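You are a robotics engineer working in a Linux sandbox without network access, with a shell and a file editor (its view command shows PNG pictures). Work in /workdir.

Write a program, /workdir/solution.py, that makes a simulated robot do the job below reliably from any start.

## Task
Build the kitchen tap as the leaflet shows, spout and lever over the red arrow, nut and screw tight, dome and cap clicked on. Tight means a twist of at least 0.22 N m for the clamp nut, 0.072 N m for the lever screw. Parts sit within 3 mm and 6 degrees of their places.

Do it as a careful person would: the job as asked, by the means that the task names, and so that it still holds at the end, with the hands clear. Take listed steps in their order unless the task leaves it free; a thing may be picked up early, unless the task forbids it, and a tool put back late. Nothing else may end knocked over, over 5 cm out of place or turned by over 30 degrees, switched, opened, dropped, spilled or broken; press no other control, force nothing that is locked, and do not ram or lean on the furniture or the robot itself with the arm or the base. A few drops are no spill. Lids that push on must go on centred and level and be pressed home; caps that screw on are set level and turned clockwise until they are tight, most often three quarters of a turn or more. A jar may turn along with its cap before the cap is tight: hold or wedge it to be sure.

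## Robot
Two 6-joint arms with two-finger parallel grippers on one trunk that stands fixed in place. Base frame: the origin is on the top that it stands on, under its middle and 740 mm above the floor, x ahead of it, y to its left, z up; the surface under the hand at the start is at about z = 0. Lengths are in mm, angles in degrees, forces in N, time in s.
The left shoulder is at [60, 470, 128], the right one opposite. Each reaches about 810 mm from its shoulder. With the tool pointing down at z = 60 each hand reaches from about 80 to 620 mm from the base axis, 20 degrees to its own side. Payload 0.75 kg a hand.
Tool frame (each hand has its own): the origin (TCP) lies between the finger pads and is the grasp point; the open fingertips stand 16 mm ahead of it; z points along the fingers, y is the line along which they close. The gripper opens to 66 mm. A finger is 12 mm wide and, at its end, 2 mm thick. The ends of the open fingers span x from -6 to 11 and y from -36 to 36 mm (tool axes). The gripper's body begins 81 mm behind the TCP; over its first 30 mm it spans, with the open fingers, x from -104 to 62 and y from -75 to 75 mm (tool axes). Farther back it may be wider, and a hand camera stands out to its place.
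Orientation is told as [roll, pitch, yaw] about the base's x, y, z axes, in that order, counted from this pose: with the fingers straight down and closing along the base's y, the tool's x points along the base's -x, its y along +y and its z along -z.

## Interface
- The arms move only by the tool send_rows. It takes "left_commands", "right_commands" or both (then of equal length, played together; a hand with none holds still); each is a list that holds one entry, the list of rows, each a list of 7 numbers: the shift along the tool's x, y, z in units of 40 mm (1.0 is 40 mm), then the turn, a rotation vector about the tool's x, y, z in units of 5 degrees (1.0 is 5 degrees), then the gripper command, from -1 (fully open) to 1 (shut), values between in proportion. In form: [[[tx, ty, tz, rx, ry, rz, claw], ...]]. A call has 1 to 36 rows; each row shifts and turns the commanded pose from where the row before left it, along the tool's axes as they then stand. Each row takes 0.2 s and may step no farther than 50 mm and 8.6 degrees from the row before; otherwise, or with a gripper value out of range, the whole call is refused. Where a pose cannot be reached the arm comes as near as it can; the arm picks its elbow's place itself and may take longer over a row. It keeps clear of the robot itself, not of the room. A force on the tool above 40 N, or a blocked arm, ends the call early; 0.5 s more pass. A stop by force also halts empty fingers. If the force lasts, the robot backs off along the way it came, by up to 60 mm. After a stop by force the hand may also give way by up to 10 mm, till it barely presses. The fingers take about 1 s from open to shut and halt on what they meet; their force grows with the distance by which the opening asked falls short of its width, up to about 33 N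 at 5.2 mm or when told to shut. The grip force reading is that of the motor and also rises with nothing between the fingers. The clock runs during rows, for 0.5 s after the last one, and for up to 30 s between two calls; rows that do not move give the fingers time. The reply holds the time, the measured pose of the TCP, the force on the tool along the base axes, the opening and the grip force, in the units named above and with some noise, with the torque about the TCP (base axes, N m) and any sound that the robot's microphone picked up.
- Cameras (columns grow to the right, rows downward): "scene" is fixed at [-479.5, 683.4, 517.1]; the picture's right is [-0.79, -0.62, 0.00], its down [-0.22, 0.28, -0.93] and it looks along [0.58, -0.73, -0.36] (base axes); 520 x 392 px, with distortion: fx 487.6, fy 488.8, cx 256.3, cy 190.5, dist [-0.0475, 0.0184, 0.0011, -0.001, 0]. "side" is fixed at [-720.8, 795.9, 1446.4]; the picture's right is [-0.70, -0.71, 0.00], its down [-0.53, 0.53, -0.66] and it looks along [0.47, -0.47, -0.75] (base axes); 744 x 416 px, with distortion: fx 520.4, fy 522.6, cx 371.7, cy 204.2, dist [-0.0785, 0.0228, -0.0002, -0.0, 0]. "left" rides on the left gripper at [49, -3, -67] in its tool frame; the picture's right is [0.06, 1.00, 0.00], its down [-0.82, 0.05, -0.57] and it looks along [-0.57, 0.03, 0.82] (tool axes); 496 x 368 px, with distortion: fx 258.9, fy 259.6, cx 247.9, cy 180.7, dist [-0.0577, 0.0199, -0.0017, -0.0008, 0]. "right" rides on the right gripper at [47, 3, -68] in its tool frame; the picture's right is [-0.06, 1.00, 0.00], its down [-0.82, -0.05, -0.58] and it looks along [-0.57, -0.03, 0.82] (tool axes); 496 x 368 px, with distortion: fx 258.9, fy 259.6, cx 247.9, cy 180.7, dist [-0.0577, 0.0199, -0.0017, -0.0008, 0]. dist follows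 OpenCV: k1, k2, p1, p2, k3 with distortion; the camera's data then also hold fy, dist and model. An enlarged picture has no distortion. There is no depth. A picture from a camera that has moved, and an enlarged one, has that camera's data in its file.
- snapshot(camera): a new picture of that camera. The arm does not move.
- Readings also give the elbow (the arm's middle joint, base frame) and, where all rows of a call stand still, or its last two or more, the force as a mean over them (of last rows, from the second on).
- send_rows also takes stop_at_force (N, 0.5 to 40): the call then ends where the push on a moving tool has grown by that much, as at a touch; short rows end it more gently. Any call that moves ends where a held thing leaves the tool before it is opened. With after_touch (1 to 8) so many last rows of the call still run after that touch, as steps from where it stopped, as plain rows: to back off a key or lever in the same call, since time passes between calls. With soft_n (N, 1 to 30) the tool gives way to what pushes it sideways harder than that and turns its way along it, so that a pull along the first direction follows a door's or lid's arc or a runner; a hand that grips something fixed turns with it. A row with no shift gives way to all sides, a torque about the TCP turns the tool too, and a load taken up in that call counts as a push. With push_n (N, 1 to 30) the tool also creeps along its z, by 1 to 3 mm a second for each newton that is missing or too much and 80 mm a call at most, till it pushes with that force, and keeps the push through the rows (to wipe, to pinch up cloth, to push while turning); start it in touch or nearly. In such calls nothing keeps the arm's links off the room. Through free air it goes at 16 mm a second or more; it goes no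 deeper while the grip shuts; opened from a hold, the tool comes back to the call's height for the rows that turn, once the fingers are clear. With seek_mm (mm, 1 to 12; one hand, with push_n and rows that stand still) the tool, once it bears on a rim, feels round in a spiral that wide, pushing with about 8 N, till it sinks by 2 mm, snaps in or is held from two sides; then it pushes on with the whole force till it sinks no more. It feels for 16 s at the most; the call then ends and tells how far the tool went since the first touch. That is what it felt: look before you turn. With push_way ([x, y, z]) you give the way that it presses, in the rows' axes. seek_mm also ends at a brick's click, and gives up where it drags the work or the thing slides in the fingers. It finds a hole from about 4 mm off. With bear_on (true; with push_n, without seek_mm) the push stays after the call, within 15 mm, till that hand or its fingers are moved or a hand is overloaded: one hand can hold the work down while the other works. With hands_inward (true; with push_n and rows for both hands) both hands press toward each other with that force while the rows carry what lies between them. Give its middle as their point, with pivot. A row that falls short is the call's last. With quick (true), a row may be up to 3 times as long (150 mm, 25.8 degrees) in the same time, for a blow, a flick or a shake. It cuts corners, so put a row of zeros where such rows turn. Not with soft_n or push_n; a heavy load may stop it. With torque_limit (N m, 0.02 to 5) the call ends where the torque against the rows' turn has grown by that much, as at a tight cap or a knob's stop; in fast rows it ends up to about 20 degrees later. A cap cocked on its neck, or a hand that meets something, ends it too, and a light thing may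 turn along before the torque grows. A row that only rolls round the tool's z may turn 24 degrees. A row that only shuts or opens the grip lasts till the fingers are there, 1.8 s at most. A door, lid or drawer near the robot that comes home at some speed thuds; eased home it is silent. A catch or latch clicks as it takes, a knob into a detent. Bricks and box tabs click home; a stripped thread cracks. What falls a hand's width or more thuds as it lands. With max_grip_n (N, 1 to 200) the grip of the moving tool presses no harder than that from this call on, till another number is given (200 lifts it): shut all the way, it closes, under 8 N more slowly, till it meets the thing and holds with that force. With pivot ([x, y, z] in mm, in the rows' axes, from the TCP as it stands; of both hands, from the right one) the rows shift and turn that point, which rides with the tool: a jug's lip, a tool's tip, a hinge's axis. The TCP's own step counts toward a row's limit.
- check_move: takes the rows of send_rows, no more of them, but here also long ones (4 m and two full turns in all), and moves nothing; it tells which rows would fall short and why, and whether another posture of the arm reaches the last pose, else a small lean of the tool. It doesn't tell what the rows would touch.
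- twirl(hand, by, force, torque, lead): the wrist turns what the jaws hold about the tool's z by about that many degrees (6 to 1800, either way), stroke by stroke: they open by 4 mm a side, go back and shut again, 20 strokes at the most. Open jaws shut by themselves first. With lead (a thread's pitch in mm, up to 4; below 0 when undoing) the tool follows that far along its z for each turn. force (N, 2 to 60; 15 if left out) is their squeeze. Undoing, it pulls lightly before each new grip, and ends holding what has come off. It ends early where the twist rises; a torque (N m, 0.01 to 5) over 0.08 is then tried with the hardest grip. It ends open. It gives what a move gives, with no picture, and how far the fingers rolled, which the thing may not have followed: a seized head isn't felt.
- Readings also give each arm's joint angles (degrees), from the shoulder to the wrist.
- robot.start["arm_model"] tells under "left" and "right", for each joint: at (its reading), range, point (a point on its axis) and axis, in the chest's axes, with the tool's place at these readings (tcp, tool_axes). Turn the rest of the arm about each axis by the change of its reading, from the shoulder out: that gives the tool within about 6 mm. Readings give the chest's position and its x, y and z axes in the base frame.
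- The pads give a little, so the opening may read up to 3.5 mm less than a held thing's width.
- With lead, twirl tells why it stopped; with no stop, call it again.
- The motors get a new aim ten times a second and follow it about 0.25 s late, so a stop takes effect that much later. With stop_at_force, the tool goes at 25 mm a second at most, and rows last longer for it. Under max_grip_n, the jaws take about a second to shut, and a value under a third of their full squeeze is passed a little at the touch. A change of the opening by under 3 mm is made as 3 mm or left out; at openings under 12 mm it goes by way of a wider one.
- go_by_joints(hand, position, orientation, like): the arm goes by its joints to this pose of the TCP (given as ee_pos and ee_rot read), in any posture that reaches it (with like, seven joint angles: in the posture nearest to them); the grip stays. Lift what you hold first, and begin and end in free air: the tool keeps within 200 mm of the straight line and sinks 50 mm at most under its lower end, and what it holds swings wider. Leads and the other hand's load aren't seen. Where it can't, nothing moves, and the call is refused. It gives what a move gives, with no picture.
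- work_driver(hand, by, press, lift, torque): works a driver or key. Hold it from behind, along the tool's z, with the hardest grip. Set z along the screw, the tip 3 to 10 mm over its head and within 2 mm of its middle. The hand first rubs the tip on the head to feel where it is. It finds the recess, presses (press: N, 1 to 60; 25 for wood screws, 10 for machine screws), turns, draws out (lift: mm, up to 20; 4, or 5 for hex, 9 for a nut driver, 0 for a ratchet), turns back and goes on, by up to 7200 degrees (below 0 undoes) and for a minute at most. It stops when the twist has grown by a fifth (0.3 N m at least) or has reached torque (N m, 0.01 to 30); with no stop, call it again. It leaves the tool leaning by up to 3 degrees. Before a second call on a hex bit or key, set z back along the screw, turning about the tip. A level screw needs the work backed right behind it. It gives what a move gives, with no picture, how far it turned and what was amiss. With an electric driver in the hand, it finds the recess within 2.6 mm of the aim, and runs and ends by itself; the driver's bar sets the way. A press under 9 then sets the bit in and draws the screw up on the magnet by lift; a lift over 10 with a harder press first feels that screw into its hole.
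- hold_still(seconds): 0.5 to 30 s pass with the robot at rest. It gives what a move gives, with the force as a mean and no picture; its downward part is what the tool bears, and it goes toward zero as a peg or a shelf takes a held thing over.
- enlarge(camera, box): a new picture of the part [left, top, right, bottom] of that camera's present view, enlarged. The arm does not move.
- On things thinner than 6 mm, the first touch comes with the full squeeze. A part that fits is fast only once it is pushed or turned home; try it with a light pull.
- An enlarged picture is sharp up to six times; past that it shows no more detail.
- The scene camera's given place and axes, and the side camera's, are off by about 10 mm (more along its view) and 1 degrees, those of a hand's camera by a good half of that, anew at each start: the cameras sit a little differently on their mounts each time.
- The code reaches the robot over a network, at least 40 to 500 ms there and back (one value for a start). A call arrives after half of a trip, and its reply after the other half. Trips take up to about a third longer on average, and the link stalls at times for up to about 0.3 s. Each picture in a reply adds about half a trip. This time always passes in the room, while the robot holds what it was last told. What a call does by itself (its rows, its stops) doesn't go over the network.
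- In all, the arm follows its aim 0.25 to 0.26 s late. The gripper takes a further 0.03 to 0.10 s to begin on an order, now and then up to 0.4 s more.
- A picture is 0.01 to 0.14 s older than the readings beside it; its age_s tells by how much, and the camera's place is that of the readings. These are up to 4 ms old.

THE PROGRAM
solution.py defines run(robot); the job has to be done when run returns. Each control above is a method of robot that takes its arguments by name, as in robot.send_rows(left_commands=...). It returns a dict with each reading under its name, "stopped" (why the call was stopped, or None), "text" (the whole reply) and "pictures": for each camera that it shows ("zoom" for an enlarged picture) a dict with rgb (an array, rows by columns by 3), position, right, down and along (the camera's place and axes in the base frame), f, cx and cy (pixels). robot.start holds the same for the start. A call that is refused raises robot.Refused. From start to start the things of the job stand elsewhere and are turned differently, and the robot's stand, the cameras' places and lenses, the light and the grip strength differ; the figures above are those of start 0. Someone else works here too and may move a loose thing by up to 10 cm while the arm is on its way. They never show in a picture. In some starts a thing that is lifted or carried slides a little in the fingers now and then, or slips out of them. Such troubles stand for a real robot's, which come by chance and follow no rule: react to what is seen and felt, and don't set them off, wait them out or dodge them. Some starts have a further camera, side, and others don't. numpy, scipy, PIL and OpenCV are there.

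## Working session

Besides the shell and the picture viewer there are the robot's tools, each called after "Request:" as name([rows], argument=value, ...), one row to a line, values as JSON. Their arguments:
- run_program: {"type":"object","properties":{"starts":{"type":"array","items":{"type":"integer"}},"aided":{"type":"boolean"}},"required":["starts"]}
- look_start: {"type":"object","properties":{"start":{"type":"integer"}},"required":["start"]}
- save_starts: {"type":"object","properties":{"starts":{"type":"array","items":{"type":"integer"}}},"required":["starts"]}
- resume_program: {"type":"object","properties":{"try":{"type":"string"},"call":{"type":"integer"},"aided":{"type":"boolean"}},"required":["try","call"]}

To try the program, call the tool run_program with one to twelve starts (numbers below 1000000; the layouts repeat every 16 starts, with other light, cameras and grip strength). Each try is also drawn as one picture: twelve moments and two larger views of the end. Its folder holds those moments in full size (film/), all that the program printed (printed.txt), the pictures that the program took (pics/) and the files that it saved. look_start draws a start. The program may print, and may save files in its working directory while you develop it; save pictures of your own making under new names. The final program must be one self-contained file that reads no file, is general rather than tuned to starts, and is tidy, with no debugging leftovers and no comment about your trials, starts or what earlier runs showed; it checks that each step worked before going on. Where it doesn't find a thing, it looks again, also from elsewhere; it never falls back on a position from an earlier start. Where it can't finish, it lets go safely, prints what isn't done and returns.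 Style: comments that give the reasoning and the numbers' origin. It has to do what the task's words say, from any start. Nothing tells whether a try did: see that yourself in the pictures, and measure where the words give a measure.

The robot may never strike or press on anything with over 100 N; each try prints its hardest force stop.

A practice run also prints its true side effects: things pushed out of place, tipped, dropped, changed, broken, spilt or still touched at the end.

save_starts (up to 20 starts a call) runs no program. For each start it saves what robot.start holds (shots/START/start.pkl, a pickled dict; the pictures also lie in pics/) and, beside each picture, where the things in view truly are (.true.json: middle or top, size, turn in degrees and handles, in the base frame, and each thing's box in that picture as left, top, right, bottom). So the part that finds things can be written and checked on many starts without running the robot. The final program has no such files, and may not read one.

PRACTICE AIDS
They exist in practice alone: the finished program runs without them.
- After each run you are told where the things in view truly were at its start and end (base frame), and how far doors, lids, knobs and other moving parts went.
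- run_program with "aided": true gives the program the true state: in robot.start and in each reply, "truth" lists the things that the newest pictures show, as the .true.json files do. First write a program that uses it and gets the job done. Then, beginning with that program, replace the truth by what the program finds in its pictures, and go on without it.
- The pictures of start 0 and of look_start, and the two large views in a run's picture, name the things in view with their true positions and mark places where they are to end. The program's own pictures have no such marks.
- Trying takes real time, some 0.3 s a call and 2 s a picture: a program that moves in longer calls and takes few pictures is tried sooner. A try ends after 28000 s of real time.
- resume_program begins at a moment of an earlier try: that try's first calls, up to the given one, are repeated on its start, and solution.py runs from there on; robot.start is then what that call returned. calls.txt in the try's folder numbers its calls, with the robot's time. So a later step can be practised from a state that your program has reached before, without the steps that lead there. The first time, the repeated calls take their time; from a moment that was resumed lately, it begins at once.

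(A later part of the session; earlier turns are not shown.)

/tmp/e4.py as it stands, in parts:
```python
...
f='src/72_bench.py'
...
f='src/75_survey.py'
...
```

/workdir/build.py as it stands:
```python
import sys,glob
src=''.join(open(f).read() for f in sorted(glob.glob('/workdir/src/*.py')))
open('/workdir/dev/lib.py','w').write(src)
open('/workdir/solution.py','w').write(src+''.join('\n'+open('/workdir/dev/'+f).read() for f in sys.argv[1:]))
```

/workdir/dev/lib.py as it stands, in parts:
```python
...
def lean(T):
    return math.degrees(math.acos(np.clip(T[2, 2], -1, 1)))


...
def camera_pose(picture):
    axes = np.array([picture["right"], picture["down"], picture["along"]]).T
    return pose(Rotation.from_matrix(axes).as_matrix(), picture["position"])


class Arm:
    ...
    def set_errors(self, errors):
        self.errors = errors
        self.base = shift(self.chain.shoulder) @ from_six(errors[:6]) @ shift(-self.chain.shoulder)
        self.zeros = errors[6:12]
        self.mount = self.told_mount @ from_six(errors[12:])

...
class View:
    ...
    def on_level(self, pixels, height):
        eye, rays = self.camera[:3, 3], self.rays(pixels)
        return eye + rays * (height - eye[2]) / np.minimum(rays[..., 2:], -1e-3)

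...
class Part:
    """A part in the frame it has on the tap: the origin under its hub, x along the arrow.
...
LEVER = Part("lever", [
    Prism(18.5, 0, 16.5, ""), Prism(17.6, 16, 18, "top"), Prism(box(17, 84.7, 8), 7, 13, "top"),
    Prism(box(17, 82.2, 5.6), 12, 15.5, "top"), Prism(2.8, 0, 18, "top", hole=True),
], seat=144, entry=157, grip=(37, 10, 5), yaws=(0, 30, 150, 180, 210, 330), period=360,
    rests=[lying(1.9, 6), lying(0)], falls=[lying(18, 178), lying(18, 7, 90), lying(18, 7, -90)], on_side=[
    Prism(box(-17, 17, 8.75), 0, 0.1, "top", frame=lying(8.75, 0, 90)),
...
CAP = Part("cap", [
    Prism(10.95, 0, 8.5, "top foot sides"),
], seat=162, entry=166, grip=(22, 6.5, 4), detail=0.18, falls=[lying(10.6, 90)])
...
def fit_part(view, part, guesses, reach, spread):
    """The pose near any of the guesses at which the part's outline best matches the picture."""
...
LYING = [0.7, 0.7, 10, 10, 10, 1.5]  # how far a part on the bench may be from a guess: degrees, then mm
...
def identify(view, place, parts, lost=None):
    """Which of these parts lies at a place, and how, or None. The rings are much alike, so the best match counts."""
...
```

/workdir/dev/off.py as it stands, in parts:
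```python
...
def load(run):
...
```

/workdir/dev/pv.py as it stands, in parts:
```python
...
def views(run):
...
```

```bash
cd /workdir && cat src/46_parts.py src/45_shapes.py src/40_vision.py
```

```text
# ---------------------------------------------------------------- the parts

class Prism:
    """A piece of a part, upright in its own frame: round (a radius) or flat-sided (corners).

    edges names those that show well. A chrome wall mirrors the bench, so its foot does not.
    """

    def __init__(self, section, low, high, edges, mix=ANY, hole=False, frame=np.eye(4)):
        self.low, self.high, self.edges, self.mix, self.hole, self.frame = low, high, edges, mix, hole, frame
        self.radius = section if np.isscalar(section) else None
        self.corners = compass(np.arange(0, 360, 15)) * section if self.radius else section
        sides = np.roll(self.corners, -1, 0) - self.corners
        self.normals = unit(np.cross(sides, Z))
        if self.radius:
            angles = np.linspace(0, 360, 20 + 4 * int(section / 3), endpoint=False)
            self.rim = compass(angles) * section, compass(angles + 90), compass(angles)
        else:
            counts = np.clip(np.linalg.norm(sides, axis=1) / 3, 4, 40).astype(int)
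            which, part = np.array([(k, (i + 0.5) / n) for k, n in enumerate(counts) for i in range(n)]).T
            which = which.astype(int)
            self.rim = self.corners[which] + sides[which] * part[:, None], unit(sides)[which], self.normals[which]

    @property
    def hull(self):
        return apply(self.frame, np.vstack([self.corners + Z * self.low, self.corners + Z * self.high]))

    def skin(self):
        """Points all over its wall and top."""
        heights = np.linspace(self.low, self.high, 2 + int((self.high - self.low) / 4))
        return apply(self.frame, np.vstack([self.rim[0] + Z * height for height in heights]
                                           + [self.rim[0] * share + Z * self.high for share in np.arange(0, 1, 0.125)]))

    def holds(self, points):
        """Which points are inside; a margin of 0.15 mm keeps an edge from hiding itself."""
        local, margin = apply(inv(self.frame), points), -0.15 if self.hole else 0.15
        inside = (local[:, 2] > self.low + margin) & (local[:, 2] < self.high - margin)
        if self.radius:
            inside &= local[:, 0] ** 2 + local[:, 1] ** 2 < (self.radius - margin) ** 2
        else:
            inside[inside] = (local[inside] @ self.normals.T < (self.corners * self.normals).sum(1) - margin).all(1)
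        return inside

    def outline(self, eye):
        eye, outline = apply(inv(self.frame), eye), Outline()
        points, along, outward = self.rim
        for name, height, facing in (("top", self.high, eye[2] > self.high), ("foot", self.low, eye[2] < self.low)):
            if name in self.edges:
                side = -outward if self.hole else outward
                between_faces = (((eye - points) * side).sum(1) > 0) == facing
                outline.add(points + Z * height, along, side, np.where(between_faces[:, None], ANY, self.mix))
        if "sides" in self.edges:
            count = int(np.clip((self.high - self.low) / min(2.5, (self.radius or 9) / 2.5), 4, 24))
            if self.radius:
                outline.flanks(self.radius, self.low, self.high, eye, self.mix, count)
            else:
                facing = ((eye - self.corners) * self.normals).sum(1) > 0
                for corner in self.corners[facing != np.roll(facing, 1)]:
                    outline.line(corner + Z * self.low, corner + Z * self.high, corner - self.corners.mean(0),
                                 self.mix, count)
        outline.rows[:, :3] = outline.rows[:, :3] @ self.frame[:3, :3].T
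        outline.rows[:, 0] += self.frame[:3, 3]
        return outline


def box(back, front, side):
    return np.array([(front, side, 0), (back, side, 0), (back, -side, 0), (front, -side, 0)], float)


def twelve_sided(radius):
    return compass(np.arange(15, 360, 30)) * radius


def lying(height, tilt=0, roll=0):
    """The pose of a part on the bench."""
    return shift(Z * height) @ turn(Y * tilt) @ turn(X * roll)


SIGHT_STEPS = np.r_[0.6, np.arange(1.5, 30, 1.5), np.arange(30, 120, 3)]


class Part:
    """A part in the frame it has on the tap: the origin under its hub, x along the arrow.

    Once it has fallen over it shows other edges, which on_side and inverted give.
    """

    def __init__(self, name, pieces, seat, entry, grip, yaws=range(0, 360, 15), period=0, detail=0.25,
                 rests=(lying(0),), falls=(), on_side=(), inverted=()):
        self.name, self.pieces = name, pieces
        self.seat, self.entry = seat, entry  # the origin's height when home, and where it first meets the tap
        self.span, self.waist, self.bite = grip  # its width and height where gripped; how far the tips reach past
        self.yaws = yaws  # the turns at which it can be gripped
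        self.period = period  # the turn after which it looks the same again; 0 for a round part
        self.detail = detail  # mm to a pixel for fitting it
        self.rests, self.falls = list(rests), list(falls)  # how it is laid out; how else it may lie after a fall
        self.fallen = [Part(name, shown, seat, entry, grip) if shown else self for shown in (on_side, inverted)]
        self.mark = Z * (-5 if lean(rests[0]) > 45 else pieces[0].high)  # what it is sought by: its top, or its middle
        self.solids = [piece.hull for piece in pieces if not piece.hole]
        self.corners = np.vstack(self.solids)
        self.skin = np.vstack([piece.skin() for piece in pieces if not piece.hole])
        self.skin = self.skin[np.unique(np.round(self.skin / 3), axis=0, return_index=True)[1]]

    def toppled(self, T):
        return lean(T) > 45 + lean(self.rests[0])

    def holds(self, points):
        inside = np.zeros(len(points), bool)
        for piece in self.pieces:
            inside[piece.holds(points)] = not piece.hole
        return inside

    def hides(self, points, eye):
        sight = points[:, None] + unit(eye - points)[:, None] * SIGHT_STEPS[:, None]
        return self.holds(sight.reshape(-1, 3)).reshape(sight.shape[:2]).any(1)

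    def outline(self, eye):
        outline = Outline()
        outline.rows = np.concatenate([piece.outline(eye).rows for piece in self.pieces if piece.edges])
        return outline.keep(~self.hides(outline.points, eye))


BODY = Prism(BODY_RADIUS, SLAB_TOP, BODY_TOP, "")
SLAB = Prism(box(SLAB_BACK, SLAB_FRONT, SLAB_SIDE), 0, SLAB_TOP, "")
GAP = Prism(box(-GAP_SIDE, GAP_SIDE, SLAB_SIDE + 1), -1, GAP_TOP, "")
BASE_RING = Part("base ring", [
    Prism(28.0, 0, 10, "top"), Prism(22.6, 9.4, 10, "top", hole=True), Prism(21.45, 0, 9.15, "top", hole=True),
], seat=50, entry=124, grip=(54, 7, 4.5))
SPOUT = Part("spout", [
    Prism(25.9, 0, 48, "top"), Prism(9.5, 30, 175, "sides", frame=shift(Z * 16) @ turn(Y * 71.5)),
    Prism(10, 52, 80, "", frame=shift(X * 181)), Prism(21.3, 0, 48, "top", hole=True),
], seat=59, entry=124, grip=(50, 45, 3.5), yaws=(90, 270), period=360, detail=0.35,
    rests=[lying(6.3, 14), lying(0)], falls=[lying(25, 5, 90), lying(25, 5, -90)], on_side=[
    Prism(25.9, 0, 48, "top foot sides"), Prism(9.5, 30, 175, "sides", frame=shift(Z * 16) @ turn(Y * 71.5)),
])
SLIP_RING = Part("slip ring", [
    Prism(26.0, 0, 5, "top foot"), Prism(21.4, 0, 5, "top", hole=True),
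], seat=107, entry=124, grip=(50, 4.5, 3.5), rests=[lying(0), lying(12)])
CARTRIDGE = Part("cartridge", [
    Prism(17.5, 0, 33.5, "top foot sides"), Prism(12.1, 33.5, 48, "top foot sides"),
    Prism(box(-4.75, 4.75, 4.75), 48, 66, "top foot sides", YELLOW),
    Prism(box(-20.5, -17, 3), 23, 33, "top foot sides", RED),
], seat=91, entry=124, grip=(24, 44, 4.5), period=360, falls=[lying(17, 90)], on_side=[
    Prism(17.5, 0, 33.5, "top foot sides"), Prism(12.1, 33.5, 48, "top sides"), Prism(6, 48, 66, ""),
])
NUT = Part("clamp nut", [
    Prism(twelve_sided(24.4), 0, 14, "top foot sides", YELLOW), Prism(twelve_sided(13.35), 0, 14, "top", hole=True),
], seat=115, entry=124, grip=(47, 8, 5), yaws=range(0, 360, 30), period=30)
DOME = Part("dome", [
    Prism(27.9, 0, 17.9, "top"), Prism(24.8, 17, 23, "top"), Prism(14.3, 0, 25, "top", hole=True),
], seat=111.5, entry=129, grip=(54, 13, 5), falls=[lying(25, 180)], inverted=[
    Prism(27.9, 0, 1, "foot"), Prism(25.7, 0, 1, "foot", hole=True), Prism(14.3, 24.5, 25, "foot", hole=True),
])
LEVER = Part("lever", [
    Prism(18.5, 0, 16.5, ""), Prism(17.6, 16, 18, "top"), Prism(box(17, 84.7, 8), 7, 13, "top"),
    Prism(box(17, 82.2, 5.6), 12, 15.5, "top"), Prism(2.8, 0, 18, "top", hole=True),
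], seat=144, entry=157, grip=(37, 10, 5), yaws=(0, 30, 150, 180, 210, 330), period=360,
    rests=[lying(1.9, 6), lying(0)], falls=[lying(18, 178), lying(18, 7, 90), lying(18, 7, -90)], on_side=[
    Prism(box(-17, 17, 8.75), 0, 0.1, "top", frame=lying(8.75, 0, 90)),
    Prism(box(19, 84, 3), 0, 0.1, "top", frame=lying(11.5, 0, 90)),
], inverted=[
    Prism(18.0, 0, 18, "foot"), Prism(box(17, 84.7, 8), 10, 13, "foot"), Prism(box(17, 82.2, 5.6), 7.5, 11, "foot"),
    Prism(2.8, 13, 18, "foot", hole=True), Prism(box(-5.2, 5.2, 5.2), 0, 13, "foot", hole=True),
])
SCREW = Part("screw", [
    Prism(4.3, 0, 3, "foot sides"), Prism(3.55, 2.8, 4.1, "top"), Prism(2.3, -13.1, 0, "sides"),
    Prism(1.85, -13.8, -13.1, "foot"),
], seat=162, entry=171.3, grip=(8.6, 1.5, 2.6), yaws=(0, 12, -12), rests=[lying(4.2, 80)])
CAP = Part("cap", [
    Prism(10.95, 0, 8.5, "top foot sides"),
], seat=162, entry=166, grip=(22, 6.5, 4), detail=0.18, falls=[lying(10.6, 90)])
BORE = Part("cap's bore", [
    Prism(10.95, 0, 8.5, ""), Prism(5.9, 0, 5, "foot", hole=True),
], seat=162, entry=166, grip=(22, 6.5, 4), detail=0.18)
CROWN = Prism(6, 8.5, 10.2, "")  # the cap's rounded top
PARTS = [BASE_RING, SPOUT, SLIP_RING, CARTRIDGE, NUT, DOME, LEVER, SCREW, CAP]  # in the leaflet's order


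def before(part):
    return PARTS[:PARTS.index(part)]


def built_on(part):
    """The part together with what is on the tap before it, which hides some of its edges."""
    under = [(BODY, 0)] + [(piece, other.seat) for other in before(part) for piece in other.pieces if not piece.hole]
    whole = copy.copy(part)
    whole.pieces = part.pieces + [Prism(piece.radius or piece.corners, piece.low, piece.high, "",
                                        frame=shift(Z * (seat - part.seat)) @ piece.frame) for piece, seat in under]
    return whole


def fit_part(view, part, guesses, reach, spread):
    """The pose near any of the guesses at which the part's outline best matches the picture."""
    shape = part.fallen[int(lean(guesses[0]) > 135)] if part.toppled(guesses[0]) else part
    coarse, fine = (Overlay(v, v.camera, shape.outline, v.fingers(part))
                    for v in (view.reduced(guesses[0][:3, 3], part.detail * k) for k in (3, 1)))
    starts = sorted((coarse.slide(T, reach) + (T,) for T in guesses), key=lambda start: -start[1])[:3]
    fits = [refine([fine], refine([coarse], T, guess, spread, (3, 2)).pose, guess, spread) for T, _, guess in starts]
    return max(fits + [refine([fine], guesses[0], guesses[0], spread)], key=worth)


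def worth(fit):
    return fit.count * fit.share


def fit_on_tap(view, part, home):
    """The part's pose on the tap, where it may have stuck at any height above its seat."""
    rises = np.arange(-2, min(part.entry - part.seat, 30) + 4, 2)
    turns = [turn(Z * yaw) @ turn(Y * droop) for yaw in (range(-12, 13, 4) if part.period else (0,))
             for droop in ((0, 4) if part is LEVER else (0,))]  # the lever droops till its screw is tight
    guesses = [shift(Z * rise) @ home @ turned for rise in rises for turned in turns]
    return fit_part(view, built_on(part), [home] + guesses, 1.5, [3, 3, 10, 1, 1, 3])


# ---------------------------------------------------------------- the stand and the hand

# The stand's frame lies on the bench under the tap body, with x along the red arrow.
SLAB_TOP, SLAB_BACK, SLAB_FRONT, SLAB_SIDE, SLAB_BEVEL = 50.0, -74.5, 75.5, 55.0, 2.5
GAP_SIDE, GAP_TOP = 47.5, 30.0  # the slab rests on a foot at each end, and is open beneath in between
BODY_RADIUS, BODY_TOP = 20.5, 124.0
ARROW = np.c_[[67.1, 50.9, 50.9, 37.5, 37.5, 50.9, 50.9], [0, 16, 5.3, 5.3, -5.3, -5.3, -16], [SLAB_TOP] * 7]


def stand_outline(eye):
    outline = Outline()
    for a, b in zip(ARROW, np.roll(ARROW, -1, 0)):
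        outline.line(a, b, cross(b - a, Z), RED, int(np.linalg.norm(b - a) / 2.4))
    corners = np.array([(SLAB_FRONT, SLAB_SIDE, SLAB_TOP), (SLAB_BACK, SLAB_SIDE, SLAB_TOP),
                        (SLAB_BACK, -SLAB_SIDE, SLAB_TOP), (SLAB_FRONT, -SLAB_SIDE, SLAB_TOP)])
    for a, b in zip(corners, np.roll(corners, -1, 0)):
        outward = unit(cross(b - a, Z))
        behind = (a - eye) @ outward
        if behind > 0:  # only the far edges stand out against the bench
            bevel = SLAB_BEVEL * (outward if behind > eye[2] - SLAB_TOP else Z)
            outline.line(a - bevel, b - bevel, outward, PALE, 20)
    # Drop what the body hides: lines of sight that pass through it below its top.
    sight = outline.points[:, None] + (eye - outline.points)[:, None] * \
        np.linspace(0, (BODY_TOP + 2 - SLAB_TOP) / max(eye[2] - SLAB_TOP, 80), 30)[:, None]
    outline.keep(np.hypot(sight[..., 0], sight[..., 1]).min(1) > BODY_RADIUS + 2)
    outline.flanks(BODY_RADIUS, SLAB_TOP, BODY_TOP, eye, YELLOW, 16)
    facing = swing(Z, X, eye)
    spread = math.degrees(math.acos(min(1.0, BODY_RADIUS / math.hypot(*eye[:2]))))
    far_rim = facing + np.linspace(spread + 6, 354 - spread, 30)
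    outline.circle(BODY_RADIUS, BODY_TOP, YELLOW, far_rim[np.abs(wrap(far_rim - 180)) > 16])  # but for the notch
    if spread > 50:
        outline.circle(BODY_RADIUS, SLAB_TOP, YELLOW, facing + np.linspace(6 - spread, spread - 6, 20))
    return outline


# A fingertip ends 15.8 mm ahead of the TCP and spans x from -1.3 to 8.7, so its middle is off the tool's axis.
TIP_Z, TIP_FAR, TIP_NEAR, TIP_THICKNESS = 15.8, -1.3, 8.7, 1.6
FINGER_TAPER = [0.38, 0.2, 0.11, 0.42]  # growth per mm behind the tip: far side, camera side, inner face, back


def finger_section(width, back):
    """Corners of the +y finger some mm behind its tip: far inner, near inner, near outer, far outer."""
    far, near = TIP_FAR - FINGER_TAPER[0] * back, TIP_NEAR + FINGER_TAPER[1] * back
    inner = width / 2 + FINGER_TAPER[2] * back
    outer = width / 2 + TIP_THICKNESS + FINGER_TAPER[3] * min(back, 56)
    return np.c_[[far, near, near, far], [inner, inner, outer, outer], np.full(4, TIP_Z - back)]


def finger_solids(width):
    """Each finger as two convex pieces: the blade, and the knuckle beside the camera."""
    blade = np.vstack([finger_section(width, back) for back in (0, 56, 75)])
    knuckle = np.vstack([finger_section(width, 54), finger_section(width, 64) + 9 * X,
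                         finger_section(width, 76) + 6 * X])
    return [solid * [1, side, 1] for solid in (blade, knuckle) for side in (1, -1)]


def finger_outline(width):
    outline = Outline()
    for side in (1, -1):
        tip, root = (finger_section(width, back) * [1, side, 1] for back in (0, 14))
        outline.line(tip[0], tip[1], -side * Y, DARK, 14)
        outline.line(tip[0], root[0], -side * Y, DARK, 14)
        outline.line(tip[2], root[2], X, DARK, 14)
    return outline


# ---------------------------------------------------------------- fitting outlines to pictures

# An edge is told by a step in one mix of red, green and blue, which is higher inside the thing.
# Chrome takes any colour, so there a step of any kind counts.
ANY = np.zeros(3)
RED = np.array([1.0, -1.0, 0.0])
YELLOW = np.array([0.5, 0.5, -1.0])
PALE = np.array([0.7, 0.3, 0.0])
DARK = np.array([0.0, -0.4, -0.6])
BLUE = np.array([-1.0, -0.3, 0.8])
DIRECTIONS = 12  # edge directions told apart in coarse searches


class View:
    """One undistorted picture of a hand camera, with the joint angles at which it was taken."""

    def __init__(self, arm, picture):
        self.arm, self.q, self.width = arm, arm.joints_of(picture), arm.width
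        self.part, self.held = arm.part, arm.held
        self.rgb = np.ascontiguousarray(picture["rgb"])
        self.f, self.centre = picture["f"], np.array([picture["cx"], picture["cy"]])
        self.size = np.array(self.rgb.shape[1::-1])
        self.screens = []  # solids that stand between the camera and what is sought

    @property
    def camera(self):
        """Worked out anew each time, so that old pictures gain from a later calibration."""
        return self.arm.tool_at(self.q) @ self.arm.mount

    def pixels(self, in_camera):
        return self.centre + self.f * in_camera[..., :2] / np.maximum(in_camera[..., 2:], 1.0)

    def project(self, points):
        return self.pixels(apply(inv(self.camera), points))

    def rays(self, pixels):
        flat = (np.asarray(pixels, float) - self.centre) / self.f
        return unit(np.concatenate([flat, np.ones_like(flat[..., :1])], -1) @ self.camera[:3, :3].T)

    def on_level(self, pixels, height):
        eye, rays = self.camera[:3, 3], self.rays(pixels)
        return eye + rays * (height - eye[2]) / np.minimum(rays[..., 2:], -1e-3)

    def shows(self, pixels, border=3):
        return ((pixels > border) & (pixels < self.size - 1 - border)).all(-1)

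    def reduced(self, point, scale):
        """The same view shrunk, if need be, till a pixel is so many mm at that point."""
        factor = np.linalg.norm(point - self.camera[:3, 3]) / (self.f * scale)
        if factor > 0.9:
            return self
        small = copy.copy(self)
        small.rgb = cv2.resize(self.rgb, None, fx=factor, fy=factor, interpolation=cv2.INTER_AREA)
        small.f, small.centre = self.f * factor, (self.centre + 0.5) * factor - 0.5
        small.size = np.array(small.rgb.shape[1::-1])
        return small

    def smooth(self):
        return cv2.GaussianBlur(self.rgb.astype(np.float32), (0, 0), 0.8)

    def mask_of(self, solids):
        """The pixels covered by convex solids, each given by points in the camera's frame."""
        mask = np.zeros(self.rgb.shape[:2], np.uint8)
        for solid in solids:
            corners = np.clip(self.pixels(solid), -5000, 5000)
            cv2.fillConvexPoly(mask, cv2.convexHull(np.round(corners).astype(np.int32)), 1)
        return mask

    def fingers(self, sought=None):
        """The pixels hidden by the fingers, by screens, and by what is held unless that is the part sought."""
        solids = finger_solids(self.width) + [apply(inv(self.arm.tool_at(self.q)), solid) for solid in self.screens]
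        if self.part and self.part is not sought:
            solids += [apply(self.held, solid) for solid in self.part.solids]
        mask = self.mask_of([apply(inv(self.arm.mount), solid) for solid in solids])
        return cv2.dilate(mask, np.ones((7, 7), np.uint8))


class Outline:
    """Points along a thing's visible edges: place, direction, outward side and kind of edge."""

    def __init__(self):
        self.rows = np.zeros((0, 4, 3))

    def add(self, points, along, outward, mix):
        self.rows = np.concatenate([self.rows, np.stack(np.broadcast_arrays(points, along, outward, mix), 1)])

    def line(self, a, b, outward, mix, count):
        a, b = np.asarray(a, float), np.asarray(b, float)
        self.add(a + (b - a) * np.linspace(0.12, 0.88, count)[:, None], unit(b - a), outward, mix)

    def circle(self, radius, height, mix, angles, outward=1):
        spokes = compass(angles)
        self.add(spokes * radius + Z * height, compass(angles + 90), spokes * outward, mix)

    def flanks(self, radius, low, high, eye, mix, count):
        """The two lines along which an upright cylinder turns away from the eye."""
        distance = math.hypot(*eye[:2])
        if distance > 1.5 * radius:
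            spread = math.degrees(math.acos(radius / distance))
            for spoke in compass(swing(Z, X, eye) + np.array([spread, -spread])):
                self.line(spoke * radius + Z * low, spoke * radius + Z * high, spoke, mix, count)

    def keep(self, which):
        self.rows = self.rows[which]
        return self

    @property
    def points(self):
        return self.rows[:, 0]


class Overlay:
    """An outline laid over one picture."""

    def __init__(self, view, camera, outline, hidden):
        self.view, self.to_camera, self.outline, self.hidden = view, inv(camera), outline, hidden
        self.image = view.smooth()
        self.slopes = np.stack([cv2.Sobel(self.image, cv2.CV_32F, *d, ksize=3) / 8 for d in ((1, 0), (0, 1))])
        # Most of any picture is plain, so the median slope is the camera's grain.
        self.grain = max(0.8, float(np.median(np.linalg.norm(self.slopes[0, ::3, ::3], axis=-1))))

    def lay(self, T):
        """Model points in sight, their pixels, outward normals in the picture and colour mixes."""
        relative = self.to_camera @ T
        points, along, outward, mix = self.outline(inv(relative)[:3, 3]).rows.transpose(1, 0, 2)
        at, ahead, outside = (self.view.pixels(apply(relative, points + 0.1 * d)) for d in (0, along, outward))
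        normals = unit(ahead - at)[:, ::-1] * [1, -1]
        normals *= np.where(((outside - at) * normals).sum(1, keepdims=True) < 0, -1, 1)
        seen = self.view.shows(at)
        columns, rows = np.round(at[seen]).astype(int).T
        seen[seen] = self.hidden[rows, columns] == 0
        return points[seen], at[seen], normals[seen], mix[seen]

    def edge_maps(self):
        """For each direction, how clearly (0 to 1) each pixel lies on an edge of that direction."""
        return edge_maps(self.slopes, self.grain) * (self.hidden == 0)

    def slide(self, T, reach):
        """The best place for the outline within reach (mm) across the line of sight, and its score."""
        points, at, normals, _ = self.lay(T)
        if len(at) < 12:
            return T, -np.inf
        scale = apply(self.to_camera @ T, points.mean(0))[2] / self.view.f
        span = int(min(reach / scale, 150)) + 1
        votes = np.zeros((2 * span + 1, 2 * span + 1), np.float32)
        for corner, direction in zip(np.round(at).astype(int) - span, direction_of(normals)):
            (left, top), (right, bottom) = np.maximum(corner, 0), np.minimum(corner + 2 * span + 1, self.view.size)
            votes[top - corner[1]:bottom - corner[1], left - corner[0]:right - corner[0]] += \
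                self.edge_maps[direction, top:bottom, left:right]
        _, score, _, best = cv2.minMaxLoc(votes)
        return shift((np.array(best) - span) * scale @ self.to_camera[:2, :3]) @ T, score - len(at) / 4

    def match(self, T, reach):
        """For each model point, the likeliest edge within reach (pixels) along its normal."""
        points, at, normals, mix = self.lay(T)
        if not len(at):
            return points, at, normals, np.zeros(0)
        steps = np.arange(-reach - 3.5, reach + 3.6, 0.5)
        lines, aside = at[:, None] + normals[:, None] * steps[:, None], normals[:, None, ::-1] * [1.4, -1.4]
        colours = np.mean([cv2.remap(self.image, (lines + k * aside).astype(np.float32), None, cv2.INTER_LINEAR,
                                     borderMode=cv2.BORDER_REPLICATE) for k in (-1, 0, 1)], 0)  # evens out a thread
        fall = colours[:, :-2] - colours[:, 2:]
        rise = np.where(mix.any(1)[:, None], 1.5 * np.einsum("nsc,nc->ns", fall, mix), np.linalg.norm(fall, axis=2))
        before, here, after, steps = rise[:, 4:-6], rise[:, 5:-5], rise[:, 6:-4], steps[6:-6]
        sharp = here - np.minimum(rise[:, :-10], rise[:, 10:]).clip(0)  # a shadow's slope goes on to both sides
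        clarity = np.where((here >= before) & (here > after) & (sharp > 2.5 * self.grain) & (sharp > 0.3 * here),
                           sharp / (np.abs(sharp) + 8 * self.grain), 0)
        pick = np.arange(len(at)), (clarity * np.exp(-0.5 * (steps / reach) ** 2)).argmax(1)
        between = 0.25 * (before[pick] - after[pick]) / np.minimum(before[pick] - 2 * here[pick] + after[pick], -1e-6)
        offsets = steps[pick[1]] + np.clip(between, -0.5, 0.5)
        return points, at + normals * offsets[:, None], normals, clarity[pick]


def direction_of(normals):
    return np.round(np.arctan2(normals[..., 1], normals[..., 0]) / np.pi * DIRECTIONS).astype(int) % DIRECTIONS


def edge_maps(slopes, grain):
    xx, xy, yy = ((slopes[i] * slopes[j]).sum(-1) for i, j in ((0, 0), (0, 1), (1, 1)))
    energy = xx + yy + 1e-6
    # Dividing by the strongest slope nearby keeps a glaring edge as thin as a faint one.
    clarity = np.sqrt(energy / (cv2.dilate(energy, np.ones((5, 5), np.uint8)) + (5 * grain) ** 2))
    maps = []
    for c, s, _ in compass(np.arange(DIRECTIONS) * 180 / DIRECTIONS).tolist():
        maps.append(clarity * ((c * c * xx + 2 * c * s * xy + s * s * yy) / energy) ** 4)
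    return np.array(maps)


Fit = collections.namedtuple("Fit", "pose share count information")


def refine(overlays, T, expected, spread, reaches=(4, 3, 2, 1.5)):
    """Move a pose until its outline lies on the pictures' edges.

    spread tells how far (degrees about, mm along the bench's axes) it may be from the expected one.
    The result's share is the part of the outline in sight that found an edge.
    """
    def varied(six):
        return pose(rot(six[:3]) @ expected[:3, :3], expected[:3, 3] + six[3:])

    def misses(moved):
        return np.concatenate([((o.view.pixels(apply(o.to_camera @ moved, points)) - found) * normals).sum(1)
                               for o, (points, found, normals, _) in zip(overlays, matches)])

    x, prior = np.r_[rotvec(T @ inv(expected)), (T - expected)[:3, 3]], np.diag(1 / np.square(spread))
    for reach in reaches:
        matches = [overlay.match(varied(x), reach) for overlay in overlays]
        clarity = np.concatenate([match[3] for match in matches])
        if len(clarity) < 12:
            return Fit(T, 0.0, 0, np.zeros((6, 6)))
        for _ in range(3):
            miss, slope = jacobian(lambda six: misses(varied(six)), x)
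            weights = clarity / (1 + (miss / (0.3 * reach)) ** 2)
            x = x - np.linalg.solve(slope.T * weights @ slope + prior, slope.T @ (weights * miss) + prior @ x)
    T = varied(x)
    miss, slope = jacobian(lambda six: misses(T @ from_six(six)), np.zeros(6))
    hits = (np.abs(miss) < 1.0) & (clarity > 0)
    return Fit(T, hits.mean(), int(hits.sum()), slope[hits].T @ slope[hits])
```

```bash
cd /workdir && cat src/60_room.py src/70_cell.py src/72_bench.py; wc -c solution.py
```

```text
# ---------------------------------------------------------------- keeping clear of things

@functools.lru_cache(None)
def hand_balls(opening):
    """The hand as balls (x, y, z, radius); those far from the tips are padded, since they stray more."""
    balls = [(55, 0, -75, 18), (35, 0, -80, 14), (-50, 0, -125, 22), (-100, 12, -127, 36), (-100, -12, -127, 36)]
    balls += [(0, y, -97, 24) for y in range(-60, 61, 20)] + [(0, 0, z, 42) for z in (-125, -160, -200)]
    for back in (1, 4, 8, 13, 19, 27, 37, 49, 62, 76):
        (far, inner, z), _, (near, outer, _), _ = finger_section(opening, back)
        near, half = near + 0.13 * back, (outer - inner) / 2
        for x in np.linspace(far + half, near - half, 4):
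            balls += [(x, side * (inner + half), z, half + 0.07 * back) for side in (1, -1)]
    return np.array(balls, float)


def arm_balls(arm, q, opening, load=None):
    """Centres and radii of balls round the forearm, the hand and the points that it carries."""
    links = arm.chain.links(q + arm.zeros)
    elbow, wrist = (apply(arm.base @ links[k], arm.chain.points[k]) for k in (2, 4))
    balls = hand_balls(round(opening))
    if load is not None:
        balls = np.vstack([balls, np.c_[load, np.ones(len(load))]])
    centres = apply(arm.base @ links[-1] @ arm.chain.tool, balls[:, :3])
    return np.vstack([centres, np.linspace(elbow, wrist, 10)]), np.r_[balls[:, 3], np.full(10, 38)]


def load_of(part, held):
    return None if part is None else apply(held, part.skin[::max(1, len(part.skin) // 150)])


class Room:
    """Everything that an arm must not touch, as a cloud of points over the bench."""

    def __init__(self, cloud):
        self.tree = cKDTree(cloud)

    def distance(self, points, limit=80):
        return np.minimum(self.tree.query(points, distance_upper_bound=limit)[0], limit)

    def gap(self, arm, q, opening, load=None, bench=True):
        centres, radii = arm_balls(arm, q, opening, load)
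        free = self.distance(centres) - radii
        above = (centres[:, 2] - radii)[bench | (radii > 6)]  # fingertips have to come down to the bench
        return min(free.min(), above.min())

    def gap_along(self, arm, path, load):
        gaps = []
        for a, b in zip(path, path[1:]):
            count = 2 + int(np.abs(b - a) @ [10, 10, 8, 4, 4, 2] / 25)  # mm that the hand moves per degree
            gaps += [self.gap(arm, q, arm.width, load) for q in np.linspace(a, b, count)]
        return min(gaps)

    def route(self, arm, end):
        """Up, across and down, at the lowest height that leaves room for the arm's 20 mm of play."""
        load, routes = load_of(arm.part, arm.held), []
        for height in (0, 110, 160, 210, 250, 290, 330, 380):
            up, down = raised(arm, arm.q, height), raised(arm, end, height)[::-1]
            gap = min(self.gap_along(arm, [up[-1], down[0]], load),
                      self.gap_along(arm, [arm.q] + up, load) + 22, self.gap_along(arm, down + [end], load) + 22)
            routes.append((gap - height / 100, up[1:] + down))
            if gap > 22:
                return routes[-1][1]
        gap, path = max(routes, key=lambda route: route[0])
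        if gap < 4:
            raise Trouble(f"the {arm.side} arm has no clear way")
        return path


def raised(arm, q, height, step=40):
    """Joint angles from q up to a height: straight up while that is in reach, then by the shoulder."""
    path = [q]
    while len(path) < 12 and (T := arm.tool_at(path[-1]))[2, 3] < height - 5:
        rise = min(step, height - T[2, 3])
        q = arm.solve(shift(Z * rise) @ T)
        path.append(path[-1] - SHOULDER * rise / 9 if q is None else q)
    return path


def effort(a, b):
    """Roughly the seconds between two postures."""
    return (np.abs(a - b) * [1.6, 1.6, 1.3, 1, 1, 1]).max() / 36


def attitude(yaw, pitch=0.0):
    """Fingers down, turned by yaw; a positive pitch swings them towards the camera's side."""
    return turn(Z * yaw) @ DOWN @ turn(Y * pitch)


def viewpoints(arm, target, distance, pitch):
    """Postures that have the target in the upper half of the picture, where the fingers never are."""
    sight = apply(arm.mount, distance * unit(np.array([0, -0.2, 1])))
    for yaw in range(0, 360, 15):
        q = arm.solve(shift(target) @ attitude(yaw, pitch) @ shift(-sight), spare=6)
        if q is not None and q[2] > 30 and abs(q[3]) < 80:
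            yield q


PLUMB = 24  # the pitch at which such a viewpoint is straight above its target


# ---------------------------------------------------------------- the two arms on their bench

# Spots from above which the hand cameras, between them, see all of the bench that is in reach.
LOOKOUTS = np.array([(x, side * y) for side in (1, -1)
                     for x, y in ((400, 110), (190, 90), (130, 260), (390, 320), (540, 230))])


def grid(xs, ys, zs):
    return np.stack(np.meshgrid(xs, ys, zs, indexing="ij"), -1).reshape(-1, 3).astype(float)


def robot_cloud(arms):
    """The post in the middle, which leans backwards, and the arms' feet."""
    pieces = [Prism(52, 0, 50, ""), Prism(40, 50, 120, ""), Prism(22, 0, 500, "", frame=shift(Z * 100) @ turn(Y * -15))]
    for arm in arms:
        foot = shift(arm.chain.shoulder * [1, 1, 0])
        pieces += [Prism(radius, 0, height, "", frame=foot) for radius, height in ((108, 8), (68, 85), (55, 170))]
    return np.vstack([piece.skin()[::2] for piece in pieces])


class Cell:
    """What is known of the bench, and how the arms get about on it."""

    def __init__(self, robot):
        self.robot = robot
        self.arms = [Arm(robot, "left"), Arm(robot, "right")]
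        self.body = robot_cloud(self.arms)
        # Until the bench has been seen, the hands stay as high as they start, and higher over its far end.
        ys = np.arange(-600, 600, 20)
        self.clutter = np.vstack([grid(np.arange(0, 520, 20), ys, 215), grid(np.arange(520, 800, 20), ys, 270)])
        self.calibration = self.busy = None
        self.places, self.last_seen = {}, {}  # the pose of each part found; where a missing one was
        self.overviews, self.details = [], []

    @property
    def stand(self):
        return self.calibration.stand

    def nearest(self, place):
        return sorted(self.arms, key=lambda arm: np.linalg.norm(arm.chain.shoulder - place))

    def other(self, arm):
        return self.arms[arm is self.arms[0]]

    def home(self, part):
        return self.stand @ shift(Z * part.seat)

    def room(self, but=None, built=(), at_tap=False, clutter=True):
        """What is in the way, but for one part; with some parts as if built on, or without the tap's column."""
        places = self.places | {part: self.home(part) for part in built}
        skins = [apply(T @ turn(Z * yaw), part.skin) for part, T in places.items() if part is not but
                 for yaw in ((0, -3, 3) if part is SPOUT else (0,))]  # the spout swivels as the work goes on
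        cloud = np.vstack([self.body] + [self.clutter] * clutter + skins)
        if self.calibration:  # the slab is sunk a little, so that fingertips can come down on it
            slab = SLAB.skin()[~GAP.holds(SLAB.skin())]
            cloud = np.vstack([cloud, apply(self.stand, np.vstack([slab - 3 * Z, BODY.skin()]))])
        if at_tap:
            cloud = cloud[np.linalg.norm(cloud[:, :2] - self.stand[:2, 3], axis=1) > np.where(cloud[:, 2] > 52, 31, 60)]
        return Room(cloud)

    def drive(self, arm, q):
        if arm is not self.busy:  # a stop of one arm also resets the other one's command
            self.busy = arm
            arm.resync()
        opening, widens = arm.opening, arm.opening > arm.width + 3
        if widens:  # opened on the way, the fingers could sweep into something
            arm.opening = arm.width
        arm.follow(self.room().route(arm, q))
        if widens:
            arm.grip(opening, rest=5)

    def park(self, arm):
        """Fold an arm up in front of its own shoulder, out of the other one's way."""
        parked = np.array([8.0, -22, 0, 0, 0, 0]) + [0, 0, 95, 0, 100, 0]
        if np.abs(arm.q - parked)[:3].max() > 8:
            self.drive(arm, parked)

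    def travel(self, arm, q):
        if arm.tool_at(q)[1, 3] * np.sign(arm.chain.shoulder[1]) < 380:
            self.park(self.other(arm))
        self.drive(arm, q)

    def clear_viewpoints(self, arm, target, distances, pitches):
        """Viewpoints with room for the arm, in the order of these pitches and distances, then by nearness."""
        room, load = self.room(), load_of(arm.part, arm.held)
        for pitch, distance in itertools.product(pitches, distances):
            for q in sorted(viewpoints(arm, target, distance, pitch), key=lambda q: effort(q, arm.q)):
                if room.gap(arm, q, FULL_OPENING, load) > 25:
                    yield q

    def face(self, target, distances, pitches, side=None):
        """Take an arm to where it sees the target, from any side or about this one. Returns that arm, or None."""
        for arm in self.nearest(target):
            for q in self.clear_viewpoints(arm, target, distances, pitches):
                if side is None or unit(((arm.tool_at(q) @ arm.mount)[:3, 3] - target) * [1, 1, 0]) @ side > 0.85:
                    arm.opening = FULL_OPENING
                    self.travel(arm, q)
                    return arm
        return None

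    def tour(self, arm, target, distances, pitches, count):
        """Whole pictures of a target, from postures as unlike each other as can be."""
        options = np.array(list(self.clear_viewpoints(arm, target, distances, pitches)))
        chosen = [arm.q]
        for _ in range(min(count, len(options))):
            apart = np.linalg.norm((options[:, None] - chosen) * [3, 2, 1.5, 1, 1.5, 0.6], axis=2).min(1)
            chosen.append(options[apart.argmax()])
        for q in sorted(chosen[1:], key=lambda q: q[5] * -np.sign(arm.q[5])):
            self.travel(arm, q)
            yield arm.picture((0, 0), (1, 1))

    def scan(self, spots):
        """From high over each spot, keep one whole picture, and return four enlarged enough to show a screw."""
        details = []
        for spot in spots:
            if arm := self.face(np.r_[spot, 0], (365, 400), PLUMB + np.array([0, -8, 8, -18, 18])):
                self.overviews.append(arm.picture((0, 0), (1, 1)))
                corners = itertools.product((0.07, 0.47), (0, 0.4))
                details += [arm.picture(corner, np.add(corner, 0.46)) for corner in corners]
        return details

    def views_of_red(self):
        """Further pictures of each red patch so far, from several sides."""
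        for middle in [middle for view in self.overviews for middle in red_patches(view)]:
            yield from self.tour(self.nearest(middle)[0], middle, (330,), (PLUMB, 8), 3)

    def find_stand(self):
        for view in itertools.chain(self.overviews, self.views_of_red()):
            found = spot_stand(view)
            if found is not None:
                self.calibration = Calibration(self.arms, pose(rot(Z * heading(found)), found[:3, 3] * [1, 1, 0]))
                self.calibration.add_stand(view, 30)
                return
        raise Trouble("the stand with the tap body is nowhere in sight")

    def calibrate(self, arm, distances, pitches, count):
        good = 0
        for overview in self.tour(arm, apply(self.stand, Z * 80), distances, pitches, count):
            self.overviews.append(overview)
            view = arm.look(apply(self.stand, np.vstack([SLAB.hull[4:], BODY.hull])), 25 if good < 2 else 8)
            good += self.calibration.add_stand(view, 70 if good < 3 else 20)

    def get_bearings(self):
        self.details = self.scan(LOOKOUTS)
        self.find_stand()
        for arm in self.arms[::-1]:
            any(self.calibration.add_fingers(view, 36) for view in self.overviews if view.arm is arm)
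            for _ in range(4):
                if self.calibration.add_fingers(arm.look(apply(arm.tool, finger_outline(arm.width).points), 4), 8):
                    break
                self.calibrate(arm, (300, 360), (-10, 10, 30), 1)
            self.calibrate(arm, (280, 340, 400), (-15, 0, 15, 30), 6)


# ---------------------------------------------------------------- the bench, from many pictures

BENCH_CORNER, BENCH_SIZE = np.array([-40, -560]), np.array([760, 1120])  # as far as the arms reach
CUBE = np.array([5, 5, 8])  # the grain of the map of obstacles
TALLEST = 216  # the driver in its holder; only the leaflet is higher
LEAFLET_SIDE, LEAFLET_TOP, LEAFLET_SLOPE = 212, 266, 0.56  # an A3 sheet that leans back by 30 degrees


def tint(view):
    """The ratio of blue to red, which shadows hardly change."""
    r, _, b = np.log(view.smooth() + 3).transpose(2, 0, 1)
    return b - r


def carve(views, cubes, known):
    """For each cube, how many pictures show the bare bench through it, and how many an unknown thing."""
    votes = np.zeros((3, len(cubes)), np.uint8)
    for arm in {view.arm for view in views}:
        own = [view for view in views if view.arm is arm]
        counts, tints = np.histogram(np.concatenate([tint(v)[v.fingers() == 0] for v in own]), np.arange(-1, 1, 0.02))
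        bench = tints[ndimage.gaussian_filter1d(counts * 1.0, 3).argmax()]
        for view in own:
            bare = np.abs(tint(view) - bench) < 0.17  # half of the way to grey
            kind = np.where(cv2.erode(cv2.medianBlur(bare.astype(np.uint8), 5), None), 1, 2)
            solids = [apply(inv(view.camera), solid) for solid in known]
            covered = view.mask_of([solid for solid in solids if solid[:, 2].min() > 20])
            kind[(view.fingers() | cv2.dilate(covered, None, iterations=4)) > 0] = 0
            for first in range(0, len(cubes), 50000):  # in batches, to save memory
                at = np.round(view.project(cubes[first:first + 50000])).astype(int)
                seen = np.flatnonzero(view.shows(at))
                votes[kind[at[seen, 1], at[seen, 0]], first + seen] += 1
    return votes[1:]


def find_leaflet(floor, bare, covered):
    """The middle of the leaflet's foot, with x to its back: a line with bare bench before and beside it."""
    patch = grid(*[np.arange(-55, 56) * CUBE[0]] * 2, 0).reshape(111, 111, 3)
    options = []
    for yaw in range(0, 360, 2):
        behind, along, _ = np.moveaxis(patch @ rot(Z * yaw), -1, 0)
        under, round_it = ((np.abs(along) < LEAFLET_SIDE + more) & (behind > -more) & (behind < 40) for more in (0, 30))
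        round_it &= ~under
        votes = cv2.filter2D(covered * 1.0 - bare, -1, under / under.sum() - round_it / round_it.sum(),
                             borderType=cv2.BORDER_CONSTANT) * (floor @ compass(yaw) > 0)  # it faces the robot
        options.append((votes.max(), yaw, shift(floor.reshape(-1, 3)[votes.argmax()]) @ turn(Z * yaw)))
    score, _, foot = max(options)
    return foot if score > 1.2 else None  # a perfect match has 2


def map_clutter(views, known, body):
    """Points on all that stands on the bench besides the known solids and the robot, and where parts can lie."""
    axes = [np.arange(low, high, step) for low, high, step in
            zip(np.r_[BENCH_CORNER, 0], np.r_[BENCH_CORNER + BENCH_SIZE, TALLEST + 1], CUBE)]
    cubes = grid(*axes).reshape(*map(len, axes), 3)
    through, stopped = carve(views, cubes.reshape(-1, 3), known).reshape(2, *cubes.shape[:3])
    filled, floor = through <= stopped / 8, cubes[:, :, 0]  # one picture in nine may err; what none shows is filled
    bare = ~filled[..., 0]
    top = cv2.fillConvexPoly(np.zeros(bare.shape, np.uint8), cv2.convexHull(np.argwhere(bare)[:, ::-1]), 1) > 0
    wall = grid(floor[top, 0].max(), axes[1][::4], np.arange(0, 700, 20))  # may stand right behind the bench
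    top = ndimage.binary_erosion(top, iterations=3) & (Room(body * [1, 1, 0]).distance(floor) > 20)
    leaflet, face = find_leaflet(floor, bare, ~bare & (stopped[..., 0] > 0)), np.zeros((0, 3))
    if leaflet is not None:
        face = grid(0, np.linspace(-LEAFLET_SIDE, LEAFLET_SIDE, 54), np.linspace(0, LEAFLET_TOP, 36))
        face = apply(leaflet, face + X * face[:, 2:] * LEAFLET_SLOPE)
        behind, along, _ = np.moveaxis(apply(inv(leaflet), floor), -1, 0)
        top &= (behind < -8) | (np.abs(along) > LEAFLET_SIDE + 10 + np.where(bare, 0, behind / 2))
    filled[..., 0] &= top & ndimage.binary_closing(~bare & (stopped[..., 0] > 0), iterations=3)  # also under a part
    for level in range(1, filled.shape[2]):  # nothing floats, or juts out past its own foot
        filled[..., level] &= filled[..., 0] & ndimage.binary_dilation(filled[..., level - 1])
    # Paint marks are flat, but carve no better than low blocks. Both are sunk a little, so that they
    # keep parts from being put there, yet not fingers from coming down. What is under 20 mm wide counts so.
    solid = filled & ndimage.binary_opening(filled[..., 0], np.ones((5, 5)))[..., None]
    return np.vstack([wall, face, cubes[solid & ~ndimage.binary_erosion(solid)], floor[filled[..., 0]] - 3 * Z]), top


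def edge_field(image, seen):
    """Each pixel's edge as a vector at twice its angle, so that light on dark adds to dark on light."""
    dy, dx = (cv2.Sobel(image, -1, *d) / 8 for d in ((1, 0), (0, 1)))
    xx, xy, yy = (np.einsum("ijk,ijk->ij", a, b) for a, b in ((dx, dx), (dx, dy), (dy, dy)))
    strongest = cv2.dilate(xx + yy, None) + 25 * max(0.5, np.median((xx + yy)[seen]))
    return np.dstack([xx - yy, 2 * xy]) / strongest[..., None]


def specks(image, seen):
    """How far each pixel is unlike its surroundings, and how far darker, which paint and scratches never are."""
    around = cv2.medianBlur(image.astype(np.uint8), 27) + 0.5
    off = (image - around) / (around.mean(-1, keepdims=True) + 2)
    return np.dstack([3 * np.linalg.norm(off, axis=-1), -6 * off.mean(-1)]).clip(0, 1)


def laid_over(views, measure, height):
    """The mean of a measure over pictures warped as if from straight above, a pixel to the mm.

    They agree only on what lies at the height for which they are warped.
    """
    total = np.zeros((*BENCH_SIZE, 3), np.float32)
    for view in views:
        corners = view.on_level(grid((0, 1), (0, 1), 0)[:, :2] * view.size, height)[:, :2] - BENCH_CORNER
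        low, high = (c.clip(0, BENCH_SIZE - 1).astype(int) for c in (corners.min(0), corners.max(0)))
        lens = np.c_[X * view.f, Y * view.f, np.r_[view.centre, 1]]
        warp = lens @ inv(view.camera)[:3] @ shift(np.r_[BENCH_CORNER + low, height])[:, [1, 0, 3]]
        flat, seen = (cv2.warpPerspective(image, warp, (high + 1 - low)[::-1], flags=cv2.WARP_INVERSE_MAP | cv2.INTER_LINEAR)
                      for image in (view.smooth(), 255 - 255 * view.fingers()))
        seen = cv2.erode(seen, None) == 255
        if seen.any():
            total[low[0]:high[0] + 1, low[1]:high[1] + 1] += np.dstack([measure(flat, seen), seen]) * seen[..., None]
    return cv2.split(total[..., :2] / (total[..., 2:] + 0.2))


def likelihood(views, part, rest):
    """For each place on the bench, how much it looks as if the part lay there so."""
    def weighed(field, *kernels):
        return [cv2.filter2D(layer, -1, kernel) for layer, kernel in zip(field, kernels)]

    (x, y), votes = np.mgrid[-32:33, -32:33], 0
    if part is SCREW:  # a speck of 19 by 7 mm with some shadow, on plain ground
        field = laid_over(views, specks, rest[2, 3])
        for c, s, _ in compass(np.arange(0, 180, 20)):
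            off = np.hypot((np.abs(x * c + y * s) - 6).clip(0), y * c - x * s)
            core, wider, ground = (m / m.sum() for m in (off < 3.5, off < 5.5, np.abs(off - 8.5) < 2.5))
            unlike, darker = weighed(field, core - 1.5 * ground, wider - ground)
            votes = np.maximum(votes, np.minimum(unlike, 0.4) + 2 * np.minimum(darker, 0.15))
        return votes
    rims = [(np.linalg.norm(piece.rim[0], axis=1).mean(), apply(rest, Z * piece.high)[2])
            for piece in part.pieces if "top" in piece.edges and len(piece.corners) >= 12]
    for radius, height in rims:
        ring, twice = np.exp(-0.5 * (np.hypot(x, y) - radius) ** 2), 2 * np.arctan2(y, x)
        votes += sum(weighed(laid_over(views, edge_field, height), ring * np.cos(twice), ring * np.sin(twice)))
    return votes / sum(2 * np.pi * radius for radius, _ in rims)


def likely_places(views, part, levels, least=0.4):
    """Scores and places where the part may lie. True places mostly score over 0.65."""
    for level, rest in itertools.product(levels, part.rests):
        votes = likelihood(views, part, shift(Z * level) @ rest)
        for at in np.argwhere((votes > least) & (votes == cv2.dilate(votes, np.ones((21, 21))))):
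            yield votes[tuple(at)], np.r_[BENCH_CORNER + at, level]


def changed_places(views, known, room):
    """Scores and places where the bench was bare, but no longer is."""
    floor = grid(*[np.arange(low, low + size, 5) for low, size in zip(BENCH_CORNER, BENCH_SIZE)], 12)
    through, stopped = carve(views, floor, known)
    votes = cv2.GaussianBlur(((stopped > through) & (room.distance(floor) > 18)).reshape(BENCH_SIZE // 5) * 0.65, (0, 0), 2)
    for at in np.flatnonzero((votes > 0.18) & (votes == cv2.dilate(votes, np.ones((7, 7))))):  # the cap gives 0.25
        yield votes.flat[at], floor[at] * [1, 1, 0]
126686 solution.py
```

```bash
cd /workdir && export OMP_NUM_THREADS=1 && cat > dev/t44.py <<'EOF'
from pv import *
import json
S,vs=views('runs/049_start233'); arm=S['arms']['right']; arm.set_errors(arm.errors*0); arm.width=66
run='runs/062_start249'
fs=sorted([f for f in glob.glob(run+'/pics/*.png') if not os.path.basename(f).startswith('000')],key=lambda f:int(os.path.basename(f).split('_')[0]))
HUB=Part("hub",[LEVER.fallen[0].pieces[0]],144,157,(37,10,5))
class V(View):
    camera=None
for i in range(150,176):
    j=json.load(open(fs[i][:-3]+'json')); v=V.__new__(V); v.arm=arm; v.q=arm.q; v.width=66; v.part=v.held=None; v.rgb=np.ascontiguousarray(cv2.imread(fs[i])[:,:,::-1]); v.f=j['f']; v.centre=np.array([j['cx'],j['cy']]); v.size=np.array(v.rgb.shape[1::-1]); v.screens=[]; v.camera=camera_pose(j)
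    if i not in (153,154,155,160,161,162,167,168,169): continue
    for d in ([0,0,0],[15,0,0],[-15,0,0],[0,15,0],[0,-15,0]):
        place=v.on_level(v.size/2,16)*[1,1,0]+d
        r=identify(v,place,[LEVER,CAP],LEVER)
        if r:
            p,T=r; f=fit_part(v,p,[T],1,LYING); h=fit_part(v,HUB,[T],1,np.ones(6)); print(i,d,p.name,round(lean(T)),round(f.share,2),f.count,'hub',round(h.share,2),h.count)
        else: print(i,d,None)
EOF
python3 build.py; timeout 550 python3 dev/t44.py
```

```text
153 [0, 0, 0] lever 91 0.59 44 hub 0.47 15
153 [15, 0, 0] None
153 [-15, 0, 0] None
153 [0, 15, 0] None
153 [0, -15, 0] None
154 [0, 0, 0] lever 91 0.66 54 hub 0.41 13
154 [15, 0, 0] None
154 [-15, 0, 0] lever 92 0.73 60 hub 0.38 12
154 [0, 15, 0] lever 90 0.65 53 hub 0.44 14
154 [0, -15, 0] None
155 [0, 0, 0] None
155 [15, 0, 0] None
155 [-15, 0, 0] None
155 [0, 15, 0] None
155 [0, -15, 0] None
160 [0, 0, 0] None
160 [15, 0, 0] None
160 [-15, 0, 0] None
160 [0, 15, 0] None
160 [0, -15, 0] None
161 [0, 0, 0] lever 90 0.66 54 hub 0.44 14
161 [15, 0, 0] lever 91 0.7 57 hub 0.34 11
161 [-15, 0, 0] None
161 [0, 15, 0] lever 89 0.63 52 hub 0.41 13
161 [0, -15, 0] lever 91 0.66 54 hub 0.19 6
162 [0, 0, 0] None
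162 [15, 0, 0] None
162 [-15, 0, 0] None
162 [0, 15, 0] None
162 [0, -15, 0] None
167 [0, 0, 0] lever 88 0.71 58 hub 0.75 24
167 [15, 0, 0] lever 88 0.73 60 hub 0.75 24
167 [-15, 0, 0] lever 89 0.71 58 hub 0.75 24
167 [0, 15, 0] lever 91 0.73 60 hub 0.75 24
167 [0, -15, 0] lever 89 0.7 57 hub 0.75 24
168 [0, 0, 0] None
168 [15, 0, 0] None
168 [-15, 0, 0] lever 89 0.71 36 hub 0.84 27
168 [0, 15, 0] None
168 [0, -15, 0] lever 91 0.62 31 hub 0.84 27
169 [0, 0, 0] None
169 [15, 0, 0] None
169 [-15, 0, 0] None
169 [0, 15, 0] None
169 [0, -15, 0] None
```

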